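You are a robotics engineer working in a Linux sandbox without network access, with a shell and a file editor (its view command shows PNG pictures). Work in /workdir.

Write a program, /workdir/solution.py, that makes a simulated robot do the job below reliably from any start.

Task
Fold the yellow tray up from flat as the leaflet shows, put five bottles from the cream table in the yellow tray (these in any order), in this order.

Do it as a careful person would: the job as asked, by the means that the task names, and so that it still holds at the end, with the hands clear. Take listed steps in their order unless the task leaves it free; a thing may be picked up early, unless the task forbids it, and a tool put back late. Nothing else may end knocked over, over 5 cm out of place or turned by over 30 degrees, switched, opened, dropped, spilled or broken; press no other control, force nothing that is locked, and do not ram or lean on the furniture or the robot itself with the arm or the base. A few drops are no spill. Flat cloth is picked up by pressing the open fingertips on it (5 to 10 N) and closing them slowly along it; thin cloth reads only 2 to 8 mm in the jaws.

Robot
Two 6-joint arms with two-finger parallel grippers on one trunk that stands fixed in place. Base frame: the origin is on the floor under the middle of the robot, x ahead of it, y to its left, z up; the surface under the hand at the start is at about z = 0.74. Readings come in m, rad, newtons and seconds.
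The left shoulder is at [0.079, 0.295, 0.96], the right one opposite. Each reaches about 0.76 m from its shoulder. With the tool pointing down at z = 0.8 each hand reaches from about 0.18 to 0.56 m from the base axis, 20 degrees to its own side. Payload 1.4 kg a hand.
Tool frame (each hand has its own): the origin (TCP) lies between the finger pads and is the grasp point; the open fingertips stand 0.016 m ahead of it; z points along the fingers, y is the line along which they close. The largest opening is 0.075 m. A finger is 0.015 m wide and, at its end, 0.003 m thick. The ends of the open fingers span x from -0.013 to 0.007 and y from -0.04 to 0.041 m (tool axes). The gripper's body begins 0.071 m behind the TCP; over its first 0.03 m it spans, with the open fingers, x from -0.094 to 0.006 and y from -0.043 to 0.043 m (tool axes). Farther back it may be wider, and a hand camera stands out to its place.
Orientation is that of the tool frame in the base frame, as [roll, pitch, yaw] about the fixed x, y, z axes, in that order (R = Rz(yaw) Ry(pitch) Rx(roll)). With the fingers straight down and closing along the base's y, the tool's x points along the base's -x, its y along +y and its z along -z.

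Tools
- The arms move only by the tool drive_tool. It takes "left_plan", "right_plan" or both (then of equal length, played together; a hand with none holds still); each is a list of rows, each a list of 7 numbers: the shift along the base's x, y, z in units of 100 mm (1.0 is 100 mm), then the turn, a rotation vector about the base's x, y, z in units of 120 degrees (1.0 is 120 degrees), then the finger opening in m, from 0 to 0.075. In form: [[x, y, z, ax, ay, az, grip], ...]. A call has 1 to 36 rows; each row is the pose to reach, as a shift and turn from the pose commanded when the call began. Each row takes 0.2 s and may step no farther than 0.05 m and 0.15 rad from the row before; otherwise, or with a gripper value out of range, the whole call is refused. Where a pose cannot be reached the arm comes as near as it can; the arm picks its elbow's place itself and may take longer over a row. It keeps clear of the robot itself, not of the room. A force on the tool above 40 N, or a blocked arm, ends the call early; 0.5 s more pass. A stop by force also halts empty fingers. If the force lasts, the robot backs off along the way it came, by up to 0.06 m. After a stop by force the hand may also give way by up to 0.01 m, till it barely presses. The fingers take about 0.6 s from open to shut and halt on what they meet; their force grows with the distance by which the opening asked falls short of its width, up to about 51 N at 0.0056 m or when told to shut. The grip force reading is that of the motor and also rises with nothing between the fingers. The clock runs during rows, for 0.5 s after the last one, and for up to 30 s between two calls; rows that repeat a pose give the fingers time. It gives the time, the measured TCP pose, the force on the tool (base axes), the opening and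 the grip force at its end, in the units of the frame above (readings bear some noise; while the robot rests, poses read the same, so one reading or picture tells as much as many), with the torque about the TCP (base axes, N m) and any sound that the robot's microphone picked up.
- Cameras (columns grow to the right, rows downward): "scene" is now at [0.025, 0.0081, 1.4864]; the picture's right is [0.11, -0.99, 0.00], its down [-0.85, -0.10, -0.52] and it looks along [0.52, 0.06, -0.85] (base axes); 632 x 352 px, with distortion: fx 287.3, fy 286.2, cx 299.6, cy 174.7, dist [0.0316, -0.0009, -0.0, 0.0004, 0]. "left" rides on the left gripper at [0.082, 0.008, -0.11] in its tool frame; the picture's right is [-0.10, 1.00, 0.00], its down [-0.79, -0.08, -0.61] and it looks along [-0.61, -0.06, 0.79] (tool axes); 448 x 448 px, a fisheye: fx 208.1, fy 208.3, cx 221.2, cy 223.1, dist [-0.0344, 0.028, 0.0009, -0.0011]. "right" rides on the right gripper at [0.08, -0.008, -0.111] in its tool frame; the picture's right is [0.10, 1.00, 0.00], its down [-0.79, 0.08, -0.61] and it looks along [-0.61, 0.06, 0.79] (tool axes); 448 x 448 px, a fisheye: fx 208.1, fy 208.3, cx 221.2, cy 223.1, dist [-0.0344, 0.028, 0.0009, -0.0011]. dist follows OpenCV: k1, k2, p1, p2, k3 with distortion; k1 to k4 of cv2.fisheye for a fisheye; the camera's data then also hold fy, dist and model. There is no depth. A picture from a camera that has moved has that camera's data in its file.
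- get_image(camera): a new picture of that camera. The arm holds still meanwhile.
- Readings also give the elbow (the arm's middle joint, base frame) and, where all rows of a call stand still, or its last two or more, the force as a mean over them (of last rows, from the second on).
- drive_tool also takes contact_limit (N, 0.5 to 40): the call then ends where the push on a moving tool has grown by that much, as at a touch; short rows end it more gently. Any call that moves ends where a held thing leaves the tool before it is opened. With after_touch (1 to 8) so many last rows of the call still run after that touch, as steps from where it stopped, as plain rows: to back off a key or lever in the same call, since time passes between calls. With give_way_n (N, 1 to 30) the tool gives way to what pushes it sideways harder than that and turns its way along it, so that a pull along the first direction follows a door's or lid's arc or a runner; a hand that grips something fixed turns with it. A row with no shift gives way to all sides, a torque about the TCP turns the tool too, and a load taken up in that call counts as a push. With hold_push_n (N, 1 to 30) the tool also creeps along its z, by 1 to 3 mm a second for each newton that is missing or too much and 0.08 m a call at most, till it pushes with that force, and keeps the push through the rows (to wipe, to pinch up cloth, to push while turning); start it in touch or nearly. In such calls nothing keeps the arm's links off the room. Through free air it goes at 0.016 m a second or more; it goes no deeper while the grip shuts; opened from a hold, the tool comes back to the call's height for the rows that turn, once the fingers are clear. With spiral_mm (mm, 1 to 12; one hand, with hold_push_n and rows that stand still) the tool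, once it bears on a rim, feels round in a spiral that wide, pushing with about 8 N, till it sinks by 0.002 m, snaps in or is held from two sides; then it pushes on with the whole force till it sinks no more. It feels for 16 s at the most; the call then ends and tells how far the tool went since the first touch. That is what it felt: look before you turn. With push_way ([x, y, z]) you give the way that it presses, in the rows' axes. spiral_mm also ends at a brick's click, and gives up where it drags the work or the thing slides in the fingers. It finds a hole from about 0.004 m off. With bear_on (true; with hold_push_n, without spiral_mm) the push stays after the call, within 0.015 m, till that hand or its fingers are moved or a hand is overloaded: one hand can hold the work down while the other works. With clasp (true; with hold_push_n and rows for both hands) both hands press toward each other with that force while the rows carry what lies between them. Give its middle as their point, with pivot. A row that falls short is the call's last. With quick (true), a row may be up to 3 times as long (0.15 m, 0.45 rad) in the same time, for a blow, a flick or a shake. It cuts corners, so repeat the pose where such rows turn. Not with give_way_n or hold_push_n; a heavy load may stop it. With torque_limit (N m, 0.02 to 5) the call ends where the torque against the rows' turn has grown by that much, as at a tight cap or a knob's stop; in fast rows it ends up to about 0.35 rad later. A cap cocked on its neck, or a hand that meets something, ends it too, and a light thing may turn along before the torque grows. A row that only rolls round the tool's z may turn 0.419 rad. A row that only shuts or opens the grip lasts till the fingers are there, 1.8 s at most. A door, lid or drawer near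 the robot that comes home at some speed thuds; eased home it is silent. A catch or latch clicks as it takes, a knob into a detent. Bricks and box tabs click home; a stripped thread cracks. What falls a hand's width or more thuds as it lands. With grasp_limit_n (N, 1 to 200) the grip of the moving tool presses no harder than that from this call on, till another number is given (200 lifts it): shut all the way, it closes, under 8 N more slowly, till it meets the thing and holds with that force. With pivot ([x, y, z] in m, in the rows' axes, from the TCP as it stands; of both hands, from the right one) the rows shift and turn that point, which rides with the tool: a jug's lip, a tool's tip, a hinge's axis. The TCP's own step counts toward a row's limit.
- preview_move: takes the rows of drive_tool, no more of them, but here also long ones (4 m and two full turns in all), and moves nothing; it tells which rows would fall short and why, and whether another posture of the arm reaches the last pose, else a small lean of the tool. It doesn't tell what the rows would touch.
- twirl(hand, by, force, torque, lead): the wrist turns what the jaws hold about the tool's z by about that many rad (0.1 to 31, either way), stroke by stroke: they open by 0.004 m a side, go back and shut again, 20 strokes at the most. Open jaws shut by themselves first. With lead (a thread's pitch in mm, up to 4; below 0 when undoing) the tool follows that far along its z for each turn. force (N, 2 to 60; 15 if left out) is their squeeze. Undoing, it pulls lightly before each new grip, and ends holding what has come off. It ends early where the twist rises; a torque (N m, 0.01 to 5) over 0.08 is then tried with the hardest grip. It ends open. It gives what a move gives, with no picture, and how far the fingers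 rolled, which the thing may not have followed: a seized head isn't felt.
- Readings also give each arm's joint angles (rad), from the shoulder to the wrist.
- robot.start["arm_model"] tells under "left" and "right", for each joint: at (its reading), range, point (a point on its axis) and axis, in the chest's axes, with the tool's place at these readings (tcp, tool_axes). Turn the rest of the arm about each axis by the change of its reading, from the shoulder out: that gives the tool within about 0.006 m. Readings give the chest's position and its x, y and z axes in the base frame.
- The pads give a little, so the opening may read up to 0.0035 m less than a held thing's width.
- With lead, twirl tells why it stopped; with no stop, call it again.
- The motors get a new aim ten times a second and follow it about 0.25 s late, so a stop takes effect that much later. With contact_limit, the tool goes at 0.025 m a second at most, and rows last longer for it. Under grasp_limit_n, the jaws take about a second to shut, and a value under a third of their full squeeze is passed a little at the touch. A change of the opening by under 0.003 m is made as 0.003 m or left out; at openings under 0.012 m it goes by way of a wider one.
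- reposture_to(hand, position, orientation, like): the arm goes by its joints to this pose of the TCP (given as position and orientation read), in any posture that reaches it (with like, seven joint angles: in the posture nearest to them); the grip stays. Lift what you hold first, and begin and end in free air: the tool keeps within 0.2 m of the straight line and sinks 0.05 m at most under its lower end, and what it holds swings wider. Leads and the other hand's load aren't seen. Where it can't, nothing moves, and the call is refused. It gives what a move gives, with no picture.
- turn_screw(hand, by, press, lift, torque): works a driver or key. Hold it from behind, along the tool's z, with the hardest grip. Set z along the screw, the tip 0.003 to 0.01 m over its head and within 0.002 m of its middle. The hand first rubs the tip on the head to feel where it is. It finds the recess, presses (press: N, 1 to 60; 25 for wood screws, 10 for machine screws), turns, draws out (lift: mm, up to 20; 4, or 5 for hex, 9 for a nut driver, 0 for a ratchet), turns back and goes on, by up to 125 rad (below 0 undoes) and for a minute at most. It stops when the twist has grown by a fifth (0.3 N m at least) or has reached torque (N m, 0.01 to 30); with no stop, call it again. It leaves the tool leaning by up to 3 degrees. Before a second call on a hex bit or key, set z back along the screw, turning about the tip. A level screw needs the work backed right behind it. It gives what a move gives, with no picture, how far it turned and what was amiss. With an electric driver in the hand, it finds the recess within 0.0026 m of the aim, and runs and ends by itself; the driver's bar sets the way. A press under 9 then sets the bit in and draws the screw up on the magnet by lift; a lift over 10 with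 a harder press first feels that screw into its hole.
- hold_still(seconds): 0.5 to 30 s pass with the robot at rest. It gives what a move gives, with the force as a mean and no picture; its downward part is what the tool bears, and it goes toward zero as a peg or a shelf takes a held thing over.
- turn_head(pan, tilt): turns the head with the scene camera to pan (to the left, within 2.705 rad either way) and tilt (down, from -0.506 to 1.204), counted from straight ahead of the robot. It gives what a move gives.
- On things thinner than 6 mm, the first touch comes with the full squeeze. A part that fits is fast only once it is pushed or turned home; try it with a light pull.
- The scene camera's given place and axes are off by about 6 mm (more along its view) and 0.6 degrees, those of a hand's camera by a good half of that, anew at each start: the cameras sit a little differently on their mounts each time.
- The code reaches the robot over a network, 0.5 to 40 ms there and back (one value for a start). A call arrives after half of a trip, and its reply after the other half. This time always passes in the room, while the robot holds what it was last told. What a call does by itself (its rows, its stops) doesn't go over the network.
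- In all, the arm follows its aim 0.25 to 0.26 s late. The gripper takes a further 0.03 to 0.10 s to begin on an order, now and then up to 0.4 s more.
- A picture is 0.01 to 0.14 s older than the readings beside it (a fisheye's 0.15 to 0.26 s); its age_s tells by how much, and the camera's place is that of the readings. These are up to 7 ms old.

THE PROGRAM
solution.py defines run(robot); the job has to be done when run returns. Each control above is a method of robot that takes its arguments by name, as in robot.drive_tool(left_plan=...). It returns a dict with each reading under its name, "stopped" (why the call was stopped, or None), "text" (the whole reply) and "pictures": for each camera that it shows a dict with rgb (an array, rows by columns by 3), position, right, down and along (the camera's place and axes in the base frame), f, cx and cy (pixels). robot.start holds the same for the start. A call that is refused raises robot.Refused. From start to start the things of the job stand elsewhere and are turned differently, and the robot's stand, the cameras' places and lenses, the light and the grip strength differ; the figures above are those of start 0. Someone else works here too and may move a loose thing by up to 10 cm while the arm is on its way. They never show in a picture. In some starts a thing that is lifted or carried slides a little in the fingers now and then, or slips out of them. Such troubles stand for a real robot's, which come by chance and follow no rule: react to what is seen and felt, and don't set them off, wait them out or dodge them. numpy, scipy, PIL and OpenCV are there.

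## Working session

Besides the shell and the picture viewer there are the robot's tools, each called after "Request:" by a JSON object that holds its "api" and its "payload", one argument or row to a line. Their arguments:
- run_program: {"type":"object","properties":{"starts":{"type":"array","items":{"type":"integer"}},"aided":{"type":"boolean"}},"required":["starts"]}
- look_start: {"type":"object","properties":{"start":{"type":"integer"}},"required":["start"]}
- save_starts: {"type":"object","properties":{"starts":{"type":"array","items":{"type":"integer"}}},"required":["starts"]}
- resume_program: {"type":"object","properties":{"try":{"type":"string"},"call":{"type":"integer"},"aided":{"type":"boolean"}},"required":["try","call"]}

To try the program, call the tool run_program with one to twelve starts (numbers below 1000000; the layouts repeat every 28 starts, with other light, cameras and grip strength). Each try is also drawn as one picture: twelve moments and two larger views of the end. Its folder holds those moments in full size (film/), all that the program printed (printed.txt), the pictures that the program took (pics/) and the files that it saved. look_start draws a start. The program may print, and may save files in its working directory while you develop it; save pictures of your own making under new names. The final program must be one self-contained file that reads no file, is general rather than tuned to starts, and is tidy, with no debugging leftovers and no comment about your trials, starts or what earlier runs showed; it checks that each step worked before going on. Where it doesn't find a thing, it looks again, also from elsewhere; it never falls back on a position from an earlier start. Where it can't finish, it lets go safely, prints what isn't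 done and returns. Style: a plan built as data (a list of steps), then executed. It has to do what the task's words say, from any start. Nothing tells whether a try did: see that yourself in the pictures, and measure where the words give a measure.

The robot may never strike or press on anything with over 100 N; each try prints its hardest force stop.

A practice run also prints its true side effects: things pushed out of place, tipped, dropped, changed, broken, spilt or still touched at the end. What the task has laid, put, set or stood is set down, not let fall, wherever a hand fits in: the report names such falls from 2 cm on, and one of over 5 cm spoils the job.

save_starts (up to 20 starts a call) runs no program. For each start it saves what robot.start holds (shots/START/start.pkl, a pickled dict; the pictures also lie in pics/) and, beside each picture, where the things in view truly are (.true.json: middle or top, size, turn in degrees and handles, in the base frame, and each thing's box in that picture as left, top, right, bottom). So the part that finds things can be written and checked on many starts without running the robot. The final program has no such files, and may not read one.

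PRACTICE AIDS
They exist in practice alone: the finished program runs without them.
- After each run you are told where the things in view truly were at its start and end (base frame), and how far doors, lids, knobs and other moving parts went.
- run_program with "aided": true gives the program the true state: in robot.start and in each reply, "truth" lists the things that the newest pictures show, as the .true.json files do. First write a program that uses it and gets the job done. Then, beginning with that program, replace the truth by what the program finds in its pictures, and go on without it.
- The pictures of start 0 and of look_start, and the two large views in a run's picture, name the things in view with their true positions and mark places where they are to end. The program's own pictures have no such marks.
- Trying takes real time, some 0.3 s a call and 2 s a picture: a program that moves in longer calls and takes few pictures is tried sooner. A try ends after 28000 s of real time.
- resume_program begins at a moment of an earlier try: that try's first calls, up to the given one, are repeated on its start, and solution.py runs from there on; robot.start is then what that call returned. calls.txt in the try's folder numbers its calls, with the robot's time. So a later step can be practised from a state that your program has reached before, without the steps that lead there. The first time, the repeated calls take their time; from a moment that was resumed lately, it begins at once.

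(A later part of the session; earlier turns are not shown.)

View /workdir/tmp/m.png

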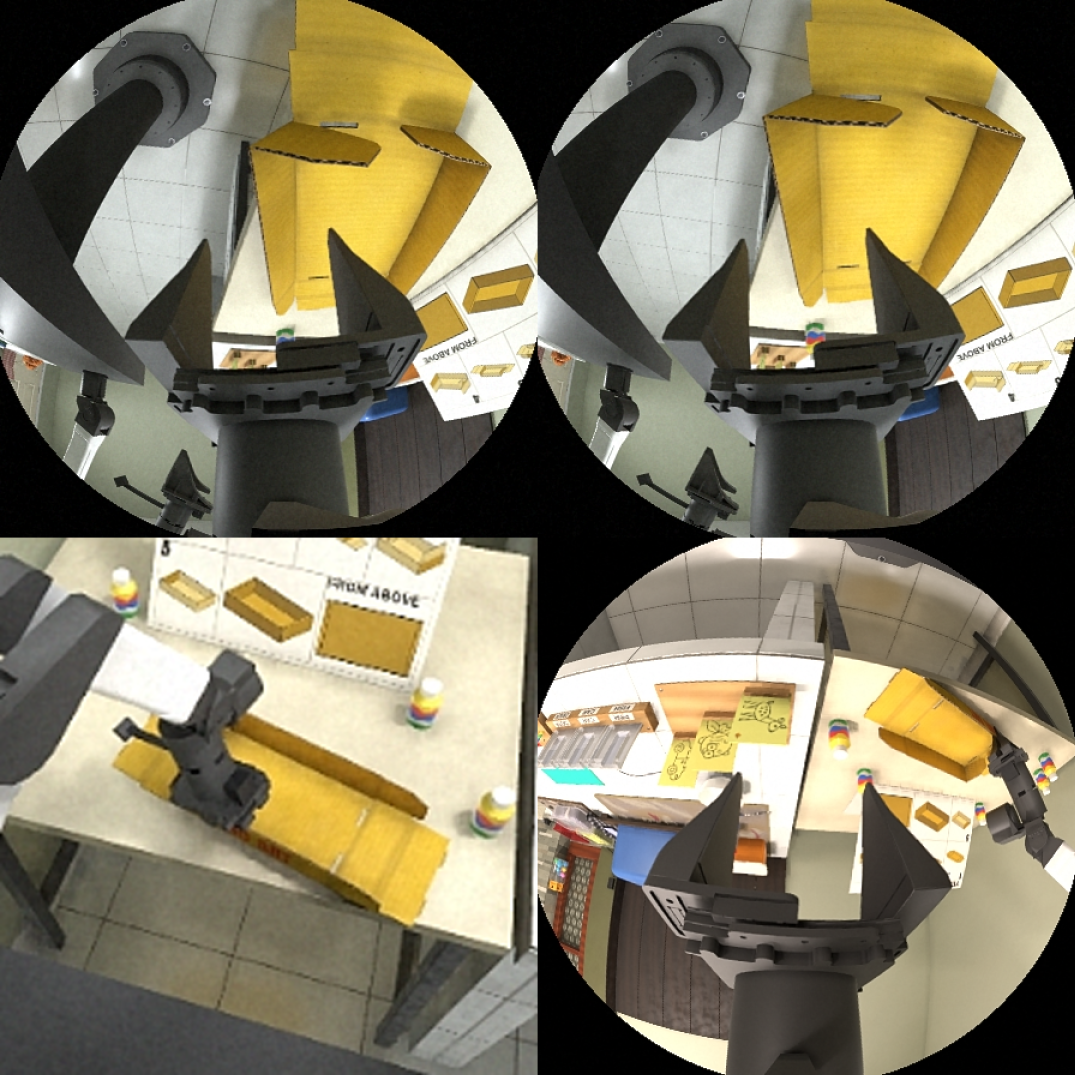

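```bash
cd /workdir; wc -l src/*.py; cat src/j_steps.py
```

```text
    78 src/a_math.py
    94 src/b_kin.py
    82 src/c_cam.py
   189 src/d_rig.py
   147 src/e_tray.py
   180 src/f_sight.py
   172 src/g_room.py
   373 src/h_moves.py
   235 src/i_job.py
   561 src/j_steps.py
    40 src/k_plan.py
  2151 total


# ---------------------------------------------------------------- the steps of the job

SPOTS = [(-.027, .064), (-.027, -.064), (0, 0), (.027, .064), (.027, -.064)]
SPARE_SPOTS = list(itertools.product((-.036, 0, .036), (-.07, -.035, 0, .035, .07)))


def swept(works=(), trays=()):
    """The low spheres (x, y, z, radius) of some works and of the tray at some places, where no bottle may stand."""
    spheres = [np.c_[work.spheres.reshape(-1, 3), np.tile(BULK, len(work.spheres))] for work in works]
    for tray in trays:
        spheres += [np.insert(tray.rim(), 3, .008, 1), np.insert(tray.at(np.outer([-.05, 0, .05], Y)), 3, .06, 1)]
    spheres = np.concatenate(spheres)
    return spheres[spheres[:, 2] - spheres[:, 3] < TABLE + HEIGHT + .012]


def clearance(bottle, zone):
    return (bottle.distance(zone[:, :3]) - zone[:, 3]).min(initial=1)


class Job(Hands):
    """The work on the tray and the bottles. Each step looks at what it has done, and raises Trouble if that fell short."""

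    def __init__(self, robot):
        super().__init__(robot)
        self.hold, self.stage = None, None          # the work by which a hand holds the tray, and for what stage
        self.zone = np.zeros((0, 4))                # what the folding is expected to sweep
        self.handled = None                         # the bottle last gone for, whose old place is not to be trusted
        self.missed = []                            # bottles that were gone for and not seen from close by
        self.pans = itertools.cycle((0., .4, -.3))  # where to turn the head when the survey fails

    # ---- taking stock

    def survey(self):
        """Find the blank, learn the arms' errors from views of it, and map the table."""
        if self.surveyed:
            return
        self.tray = self.find_blank()
        self.go_home()
        before = self.tray = self.find_blank()
        self.calibrate()
        after = self.find_blank()
        if np.linalg.norm(after.centre - before.centre) > .006 or abs(after.yaw - before.yaw) > 2:
            raise Trouble('the blank was moved')
        cameras, centre = [self.rig.picture(name) for name in ('scene', *SIDES)], self.tray.centre
        if not self.fit(cameras):
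            raise Trouble('the cameras disagree about the blank')
        for camera in cameras:
            camera.p = camera.p + centre - self.tray.centre
        self.tray.centre = centre
        self.rig.scene = cameras[0].p, cameras[0].R
        self.room.find_edges(cameras, self.tray)
        self.room.bottles = list(self.room.find_bottles(cameras, self.tray))
        self.room.find_leaflet(cameras[0], self.tray)
        self.surveyed = True
        if len(self.room.bottles) < BOTTLES:
            self.search()

    def find_blank(self):
        camera, blank = self.rig.picture('scene'), Tray(UP * TABLE, 0)
        if locate(blank, camera, range(-88, 90, 4)) < .25:
            raise Trouble('the blank was not found')
        track(blank, [camera])
        self.room = Room(blank)
        return blank

    def inspect(self):
        """With both hands out of the way, find the tray, its shape and the bottles anew."""
        self.let_go()
        cameras = [self.rig.picture(name) for name in ('scene', *SIDES)]
        places = [(camera.p, camera.R) for camera in cameras]
        if not self.fit(cameras, self.unsure):
            for camera, place in zip(cameras, places):
                camera.p, camera.R = place
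            locate(self.tray, cameras[0], self.tray.yaw + np.arange(-60, 61, 4))
            if not self.fit(cameras, self.unsure):
                raise Trouble('the tray was not made out')
        self.count_bottles(cameras)

    def recover(self):
        """Look again after a mishap; an end that is rolled in but not latched may have sprung open."""
        if self.surveyed:
            self.unsure |= {('outer', e) for e in (1, -1) if self.tray.angles['top', e] > CURLED} - self.locked
            self.inspect()
        else:
            self.rig.turn_head(next(self.pans))

    def in_tray(self, bottle):
        return len(self.locked) == len(HINGES) and (abs(self.tray.local(bottle.middle)[:2]) < [HALF_WIDTH, HALF_LENGTH]).all()

    def count_bottles(self, cameras):
        """Find the bottles, of which some known ones may be hidden by now, and tell which stand where they were put in the tray."""
        found = self.room.find_bottles(cameras, self.tray)
        hidden = {known: CLEAR + .01 * likeness(cameras, self.tray, known.foot[None], known.axis[None])[0] for known in self.bottles()
                  if known is not self.handled and all(bottle.distance(known.middle) > .01 for bottle in found)}
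        bottles = sorted([*found, *hidden], key={**found, **hidden}.get, reverse=True)[:max(BOTTLES, len(found))]
        stayed = [bottle for bottle in bottles if bottle.standing and self.in_tray(bottle)
                  and any(put.distance(self.tray.local(bottle.middle)) < .005 for put in self.loaded)]
        self.room.bottles = [bottle for bottle in bottles if bottle not in stayed]
        self.loaded = [bottle.seen_from(self.tray) for bottle in stayed]

    def search(self):
        """Look for bottles from above the tray too, with each hand that gets there."""
        self.inspect()
        cameras = [self.rig.picture(name) for name in ('scene', *SIDES)]
        for side, arm in self.arms.items():
            ahead = bearing(self.tray.centre - arm.chain.points[0])
            with contextlib.suppress(Trouble):
                self.travel(side, Way(self.tray.centre - swing(X, ahead, Y) * .02 + UP * .13, aimed(ahead, 5), OPEN))
                cameras.append(self.rig.picture(side))
            self.go_home()
        self.fit(cameras)
        self.count_bottles(cameras)

    def let_go(self):
        """Open each hand, draw it back along its fingers and take it home; one that is hindered tries again after the other."""
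        for side in sorted(SIDES, key=lambda side: bool(self.hold) and side == self.hold.side) * 2:
            arm = self.arms[side]
            with contextlib.suppress(Trouble):
                if self.free(side, arm.spheres()[None])[0] < .01 and arm.point()[2] < TABLE + .075:
                    here = Way(arm.point(), arm.pose()[1], arm.grip)
                    self.rig.move(side, let_off(here, min(max(arm.width + .02, .03), OPEN)), .015, grasp_limit_n=200)
                self.rest(side)
        if self.tray.angles['wall', -1] > 60 and not self.locked:
            self.tray.angles['wall', -1] = springback(100)
            self.unsure.discard(('wall', -1))
        self.hold = self.stage = None
        self.go_home()

    # ---- preparing a move

    def begin(self, choice):
        """Choose how to do a move, go to its start and look from there."""
        other = [self.arms[OTHER[choice.side]].spheres()]
        work = self.choose(choice, other, firm=self.room.bottles)
        if work.margin < -.004 or any(clearance(bottle, swept([work])) < -.002 for bottle in self.room.bottles):
            zone = swept([self.choose(choice, other)], [self.tray])
            self.inspect()
            self.make_room(zone)
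            raise Trouble(f'the {work.side} hand had no room to {work.script.__name__.replace("_", " ")}')
        self.approach(work)
        return work

    def approach(self, work):
        if not self.hold:
            self.rest(OTHER[work.side], work.spheres)
        self.travel(work.side, self.tray.place(work.phases(self.tray)['near'])[0])
        self.look(work.side)

    def play(self, work, *phases, step=.012, **options):
        ways = work.phases(self.tray)
        self.go(work.side, sum((ways[phase] for phase in phases), []), step, **options)

    def steady(self, stage):
        """Have the hand that does not work in this stage hold the near wall, with the tray where the other can work."""
        if self.stage == stage:
            return
        e = 1 if stage == -1 else -1
        stations, grip, ahead = None, None, work_ahead(self.tray.angles, stage)
        if self.hold and self.hold.side == HAND_AT[e]:
            hold = Choice(self.hold.side, clamp, self.tray.angles, **self.hold.setting)
            stations, grip, _ = self.placing(self.tray, hold, ahead, self.room.bottles)
        if grip and grip.margin > .002:
            self.slide(grip, stations)
        else:
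            if self.hold:
                self.inspect()
            hold = ways_to_clamp(self.tray.angles, e)
            if self.choose(hold).margin < .003:
                self.fetch(ways_to_clamp(self.tray.angles, -e), [hold, *ahead])
                self.inspect()
            self.fetch(hold, ahead)
        self.stage = stage

    def fetch(self, hold, ahead):
        """Take hold of the near wall and slide the tray to where the work ahead can be done."""
        def plan(firm):
            stations, grip, works = self.placing(self.tray, hold, ahead, firm)
            if grip is None or grip.margin < -.004:
                raise Trouble('no place was found to work on the tray')
            return (grip, stations), swept([grip, *works], stations)

        grip, stations = self.cleared(plan)
        self.take_hold(grip)
        self.slide(grip, stations)

    def slide(self, grip, stations):
        """Slide the tray along some stations, and once more if the pictures show it off the last."""
        arm, goal = self.arms[grip.side], stations[-1]
        for _ in range(2):
            here = stations[0]
            if length(goal.centre - here.centre) < .006 and abs(goal.yaw - here.yaw) < 3:
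                return
            held = arm.aim().but(p=here.local(arm.aim().p), R=here.T.T @ arm.aim().R, force=NO_FORCE)
            ways = [station.place([held.but(UP * .003)])[0] for station in stations]
            self.rest(OTHER[grip.side], [arm.spheres_at(way) for way in ways])
            self.rig.move(grip.side, [ways[0].but(rows=2), *ways[1:], ways[-1].but(-UP * .003, rows=2),
                                      ways[-1].but(-UP * .003, force=-10 * UP, rows=3)], .012, .06)
            self.tray = goal.folded(self.tray.angles)
            if not self.fit([self.picture('scene'), self.picture(OTHER[grip.side])]):
                raise Trouble('the tray did not follow the hand')
            stations = [self.tray, goal]

    def take_hold(self, work):
        self.approach(work)
        self.play(work, 'near', 'straddle')
        self.play(work, 'pinch', grasp_limit_n=200)
        if not .001 < self.arms[work.side].width < .005:
            raise Trouble('the near wall is not between the fingers')
        self.rig.move(work.side, [self.arms[work.side].aim().but(force=-12 * UP, rows=2)])
        self.hold = work

    # ---- folding

    def crease_near_wall(self):
        """Pin the blank where it lies with one hand and crease the near wall with the other."""
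        shape = self.tray.angles
        if shape['wall', -1] >= CREASED:
            return

        def plan(firm):
            plans = []
            for e in (1, -1):
                works = [self.choose(choice, firm=firm) for choice in ways_to_crease(shape, -1, e)]
                other = np.concatenate([work.spheres[::3] for work in works])
                works.append(self.choose(ways_to_pin({**shape, ('wall', -1): 80}, -1, e), other, firm=firm))
                plans.append((min(work.merit for work in works) + .003 * (shape['ear', -1, e] > 11), e, works))
            _, e, works = max(plans, key=lambda plan: plan[0])
            return (e, works[-1]), swept(works, [self.tray])

        if not len(self.zone):
            self.forecast()
        e, work = self.cleared(plan)
        self.approach(work)
        self.play(work, 'near', 'press')
        self.hold = work
        self.crease(-1, e)
        self.inspect()

    def crease_far_wall(self):
        if self.tray.angles['wall', 1] < CREASED:
            self.steady('wall')
            self.crease(1, 1)

    def crease(self, s, e):
        """Raise an ear off the table and swing its wall up by it, until the wall stays up far enough to be clamped."""
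        wall, ear = ('wall', s), ('ear', s, e)
        for _ in range(9):
            shape = self.tray.angles
            if shape[wall] >= CREASED:
                return
            if shape[ear] < 11 and shape[wall] < 14:
                work = self.begin(ways_to_flick(shape, s, e))
                self.land(work.side, work.phases(self.tray)['land'][0])
                self.play(work, 'lift', step=.02)
            else:
                work = self.begin(ways_to_stroke(shape, s, e))
                phases = work.phases(self.tray)
                self.go(work.side, phases['near'] + phases['scoop'] + phases['pinch'], .008, grasp_limit_n=200)
                if not .001 < self.arms[work.side].width < .006:
                    raise Trouble('the ear is not between the fingers')
                self.go(work.side, phases['swing'])
                self.rig.wait(20 if 55 < work.setting['top'] < 85 else 2)
                self.go(work.side, phases['leave'])
            self.look(work.side, [wall, ear])
        raise Trouble('the wall does not stay up')

    def stand_far_wall(self):
        """Bend the far wall as far beyond the upright as it goes, and give its crease time to set."""
        wall, ear = ('wall', 1), ('ear', 1, 1)
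        for _ in range(2):
            if self.tray.angles[wall] >= UPRIGHT[wall] - 3 or self.tray.angles[ear] > TURNED_IN:
                return
            self.steady('wall')
            work = self.begin(ways_to_overfold(self.tray.angles, 1))
            self.play(work, 'near', 'straddle')
            self.play(work, 'pinch')
            if not .001 < self.arms[work.side].width < .009:
                raise Trouble('the far wall is not between the fingers')
            phases = work.phases(self.tray, depth=np.clip(self.where(work.side)[2], .009, .03))
            self.go(work.side, phases['swing'])
            self.rig.wait(30)
            self.go(work.side, phases['leave'])
            self.look(work.side, [wall, ear])
        if self.tray.angles[wall] < STANDING:
            raise Trouble('the far wall does not stand')

    def turn_ear_in(self, s, e):
        ear = 'ear', s, e
        if self.tray.angles[ear] > TURNED_IN:
            return
        self.steady(e)
        work = self.begin(ways_to_fold_ear(self.tray.angles, s, e))
        phases = work.phases(self.tray)
        self.go(work.side, phases['near'] + phases['sweep'])
        self.go(work.side, phases['pinch'] + phases['leave'])
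        self.look(work.side, [ear])
        if self.tray.angles[ear] <= TURNED_IN:
            raise Trouble('the ear sprang back')

    def lift_flap(self, e):
        if self.tray.angles['outer', e] + self.tray.angles['top', e] > LIFTED:
            return
        self.steady(e)
        work = self.begin(ways_at_flap(raise_flap, self.tray.angles, e))
        self.play(work, 'near', 'wait')
        held = self.arms[self.hold.side].aim()
        eased = held.but(force=NO_FORCE)
        self.rig.move(self.hold.side, [eased.but(rows=2), eased.but(UP * .028, rows=4)])
        self.play(work, 'slip')
        self.rig.move(self.hold.side, [eased.but(rows=4), held.but(rows=3)])
        self.play(work, 'bend', 'leave')
        self.look(work.side, [('outer', e)])
        if self.tray.angles['outer', e] <= LIFTED:
            raise Trouble('the end flap stayed down')

    def close_end(self, e):
        """Roll the flap over the ears and click its tabs into the floor."""
        if ('inner', e) in self.locked:
            return
        self.steady(e)
        self.rig.clicked = False
        try:
            for _ in range(3):
                self.snap(self.begin(ways_at_flap(latch, self.tray.angles, e)) if self.tray.rolled(e) else self.roll(e))
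                if self.is_ajar(e):
                    self.press_down(e)
                    self.is_ajar(e)
                if self.rig.clicked:
                    return
            raise Trouble('the tabs did not click home')
        finally:
            if self.rig.clicked:
                held = {hinge for hinge in HINGES if hinge[0] == 'wall' or hinge[-1] == e}
                self.tray.angles.update({**dict.fromkeys(held, 90), **end_shape(e, 90, 82, 97)})
                self.locked, self.unsure = self.locked | held, self.unsure - held

    def is_ajar(self, e):
        """Whether an end has neither clicked nor, as the cameras show it, sprung open."""
        if self.rig.clicked:
            return False
        self.look(HAND_AT[e], [('outer', e)])
        return self.tray.rolled(e)

    def level_end(self, e):
        """Press a latched end down, so that its tabs sit deep in their slots."""
        if self.tray.angles['top', e] < 90:
            if self.hold:
                self.inspect()
            self.press_down(e)
            self.tray.angles.update(end_shape(e, 90, 90, 90))

    def roll(self, e):
        """Roll a flap in, and give the work that follows, for which the hand is then in place."""
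        shape = self.tray.angles
        work = self.begin(ways_at_flap(roll_again if shape['top', e] + shape['inner', e] > 85 else roll_end, shape, e))
        phases = work.phases(self.tray)
        self.go(work.side, phases['near'] + phases['behind'])
        self.push(work.side, phases['push'], 16)
        work.script = latch
        return work

    def snap(self, work):
        """Work the tabs into their slots. The squeeze also shows just where the end is."""
        side, flat = work.side, 0
        self.play(work, 'straddle')
        for _ in range(4):
            self.play(work, 'squeeze', grasp_limit_n=200)
            width = self.arms[side].width
            if not .006 < width < .02:
                raise Trouble('the end is not between the fingers')
            self.tray.centre = self.tray.at(Y * (self.where(side) - work.phases(self.tray)['squeeze'][0].p))
            phases, flat = work.phases(self.tray, width=width), flat + (width < .0105)
            self.go(side, phases['drag'], pressing=True)
            if self.rig.clicked or flat == 2:
                break
        self.go(side, phases['leave'])

    def press_down(self, e):
        work = self.begin(ways_to_press(self.tray.angles, e))
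        self.play(work, 'near', 'above')
        phases = work.phases(self.tray)
        miss = Y * (phases['above'][0].p - self.where(work.side))
        self.go(work.side, [way.but(miss) for way in phases['press']], pressing=True)
        self.go(work.side, phases['leave'])

    # ---- bottles

    def forecast(self):
        """Reckon what the later stages will sweep, so that a bottle is seldom set aside twice."""
        tray, zones = self.tray.folded({('wall', -1): 45}), []
        for stage, e in (('wall', -1), (1, -1), (-1, 1)):
            hold, ahead = ways_to_clamp(tray.angles, e), work_ahead(tray.angles, stage)
            if self.margins(hold, tray).max() < .003:
                hold, ahead = ways_to_clamp(tray.angles, -e), [hold, *ahead]
            stations, grip, works = self.placing(tray, hold, ahead)
            zones.append(swept([grip, *works] if grip else [], stations))
            tray = stations[-1].folded(UPRIGHT if stage == 'wall' else {('ear', s, stage): 90 for s in (1, -1)})
        self.zone = np.concatenate(zones)

    def cleared(self, plan):
        """Make a plan and clear the zone that it sweeps; where a bottle cannot be moved, plan anew round it."""
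        firm = []
        while True:
            result, zone = plan(firm)
            stuck = self.make_room(zone, firm)
            if not stuck:
                return result
            firm += stuck

    def make_room(self, zone, firm=()):
        """Set aside the bottles that stand in a zone, and give those for which no way was found."""
        for _ in range(BOTTLES + 2):
            blocking = [bottle for bottle in self.room.bottles if bottle not in firm and clearance(bottle, zone) < .006]
            plan = self.plan_aside(blocking, zone)
            if not plan:
                break
            self.move_bottle(*plan)
        self.go_home()
        return blocking

    def parking(self, bottle, zone, rim=.035, count=4):
        """A few good places to stand a bottle outside a zone (tray frame), with their costs."""
        room = self.room
        feet = Map([room.near + rim, room.right + .04], [.68, room.left - .07], TABLE, .02).points.reshape(-1, 3)
        middles, others = feet + UP * HEIGHT / 2, [other for other in room.bottles if other is not bottle]
        around = np.min([room.gaps(middles, .06), self.tray.distances(middles).min(-1) - .055,
                         *(other.distance(middles) - .045 for other in others)], 0)
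        reach = np.min([length((feet - arm.chain.points[0])[:, :2]) for arm in self.arms.values()], 0)
        feet, reach = (column[(around > 0) & (reach < .6)] for column in (feet, reach))
        now, later = (A([clearance(Bottle(foot), spheres) for foot in feet]) for spheres in (zone, self.zone))
        costs = (.5 * np.maximum(.018 - now, 0) + 1. * (now < .008) + .08 * np.maximum(.025 - later, 0)
                 + .01 * length(feet - bottle.foot) + .015 * abs(reach - .42))
        places = {}
        while len(places) < count and len(costs) and costs.min() < 1:
            foot = feet[np.argmin(costs)]
            places[Bottle(foot).seen_from(self.tray)] = costs.min()
            costs[length(feet - foot) < .05] = 1
        return places

    def beds(self, bottle, zone):
        """Ways to lay a bottle down outside a zone, well off the table's edge; best are those from which it can be stood up."""
        def righted(bed):
            holds = {(*hold, 0, .068): 0 for hold in RIGHTING}
            return any(self.choose(Choice(side, take, self.tray.angles, HINGES, bottle=bed, hold=holds), **self.around(side, bottle)).margin > 0
                       for side in SIDES)

        beds = {Bottle(place.foot + UP * RADIUS - axis * HEIGHT / 2, axis): cost for place, cost in self.parking(bottle, zone, .08).items()
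                for axis in (swing(X, heading, Y) for heading in range(0, 360, 24))}
        good = list(filter(righted, beds))
        return {bed: cost + .006 * (bed not in good) + .004 * min((length(bed.axis - other.axis) for other in good), default=0)
                for bed, cost in beds.items()}

    def spots(self, bottle):
        """The free places in the tray; the near ones are filled first."""
        others = [other.seen_from(self.tray) for other in self.bottles() if other is not bottle]
        for table in (SPOTS, SPARE_SPOTS):
            free = [(v, u) for v, u in table if all(other.distance(A([v, u, .03])) > RADIUS + .005 for other in others)]
            if free:
                return {Bottle([v, u, CARD]): .11 * (v - min(free)[0]) for v, u in free}
        return {}

    def around(self, side, bottle):
        """What a hand has to keep clear of while it moves a bottle."""
        return dict(others=[self.arms[OTHER[side]].spheres_at(ALOFT[OTHER[side]])], loose=(),
                    firm=[other for other in self.bottles() if other is not bottle])

    def plan_carry(self, bottles, places, headings):
        """A good way to take one of some bottles to one of its places, and that bottle."""
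        reaches = [(length((bottle.foot - arm.chain.points[0])[:2]), side, bottle) for bottle in bottles for side, arm in self.arms.items()]
        plans, places = [], functools.cache(places)
        for _, side, bottle in sorted((row for row in reaches if row[0] < .74), key=lambda row: row[0]):
            own, around, goals = bottle.seen_from(self.tray), self.around(side, bottle), {}
            takes = [self.choose(choice, **around) for choice in ways_to_take(side, self.tray.angles, own, self.tray.local(self.arms[side].chain.points[0]))]
            holds = {work.setting['hold']: work.cost for work in takes if work.margin > -.004}
            if not holds or not places(bottle):
                continue
            for place, cost in places(bottle).items():
                line = np.linspace(bottle.middle, self.tray.at(place.middle), 30)
                rise = (.1 if any(other.distance(line).min() < RADIUS + .008 for other in around['firm'])
                        else .075 if self.tray.distances(line).min() < .042 else .025)
                goals.update({(place, .1): cost + .01, (place, rise): cost + .02 * rise})
            choice = Choice(side, carry, self.tray.angles, HINGES, bottle=own, hold=holds, goal=goals, heading=about_at(0, headings, 1e-5))
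            plans.append((self.choose(choice, **around), bottle))
            if plans[-1][0].merit > min(ENOUGH - .003 - choice.costs.min(), .003) and plans[-1][0].margin > .004:
                break
        return max((plan for plan in plans if plan[0].margin > -.004), key=lambda plan: plan[0].merit, default=None)

    def plan_aside(self, bottles, zone):
        """Plan to set a bottle down outside a zone. A lying one is stood up, or else laid where that can be done."""
        standing, lying = ([bottle for bottle in bottles if bottle.standing == upright] for upright in (True, False))
        few, many = (functools.partial(self.parking, zone=zone, count=count) for count in (4, 24))
        return (self.plan_carry(standing, few, (-45, 0, 45)) or self.plan_carry(standing, many, range(-50, 51, 20))
                or self.plan_carry(lying, few, range(-150, 151, 30))
                or self.plan_carry(lying, functools.partial(self.beds, zone=zone), (0,)))

    def plan_loading(self, bottles):
        """Plan to stand a bottle in the tray, or where that cannot be done in one go, to set it down elsewhere first."""
        return (self.plan_carry([bottle for bottle in bottles if bottle.standing], self.spots, (-20, 0, 20))
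                or self.plan_aside(bottles, A([[*bottle.middle, .04] for bottle in bottles])))

    def pin_down(self, side, bottle):
        """Place a bottle by a close look. One that this misses, though it was since found there anew, is just screened."""
        close, self.handled = Bottle(bottle.foot, bottle.axis), bottle
        if refine(close, [self.rig.picture(side)], self.tray, (.016, .004)) >= FAINT:
            bottle.foot, bottle.axis = close.foot, close.axis
        elif all(missed.distance(bottle.middle) > 0 for missed in self.missed):
            self.missed.append(bottle)
            raise Trouble('the bottle is no longer there')

    def move_bottle(self, work, bottle):
        side, arm, (target, rise) = work.side, self.arms[work.side], work.setting['goal']
        self.rest(OTHER[side], work.spheres)
        arm.error = np.zeros(3)
        self.travel(side, self.tray.place(work.phases(self.tray)['near'])[0])
        self.pin_down(side, bottle)
        ways = work.phases(self.tray, bottle=bottle.seen_from(self.tray))
        self.go(side, ways['near'] + ways['down'])
        self.go(side, ways['shut'], grasp_limit_n=25)
        if not .032 < arm.width < .041:
            raise Trouble('the bottle is not between the fingers')
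        inside, below = self.in_tray(target.placed(self.tray)), min(self.where(side, ways['shut'][0].tool)[2] - ways['shut'][0].p[2], 0)
        try:
            self.go(side, ways['carry'], .02, carrying=True)
            if inside:
                bottle.foot = self.tray.at(target.foot) + UP * rise
                self.look(side)
            self.go(side, [way.but(UP * below) for way in ways['lower']], .01, carrying=True)
        except Trouble:
            if arm.width > .033:
                here = Way(self.where(side), self.tray.T.T @ arm.pose()[1], arm.grip)
                self.go(side, [here.but(p=[*here.p[:2], ways['back'][0].p[2] - TIP[2]]), *ways['back']])
            raise
        self.room.bottles.remove(bottle)
        if inside:
            self.loaded.append(target)
        else:
            self.room.bottles.append(target.placed(self.tray))
        self.go(side, [way.but(UP * below) for way in ways['leave']], grasp_limit_n=200)

    def load(self, count):
        """Have this many bottles stand in the tray. One that has fallen into it is seen to first."""
        if self.hold:
            self.inspect()
        self.zone = self.zone[:0]
        for _ in range(6):
            if not self.room.bottles and len(self.loaded) < count:
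                self.search()
            if len(self.loaded) >= count:
                return
            plan = self.plan_loading(list(filter(self.in_tray, self.room.bottles))) or self.plan_loading(self.room.bottles)
            if not plan:
                break
            self.move_bottle(*plan)
        raise Trouble('no way was found to move a bottle' if self.room.bottles else 'no more bottles were found')

    def check(self):
        self.inspect()
        if len(self.loaded) < BOTTLES:
            raise Trouble('a bottle is not in its place')
```

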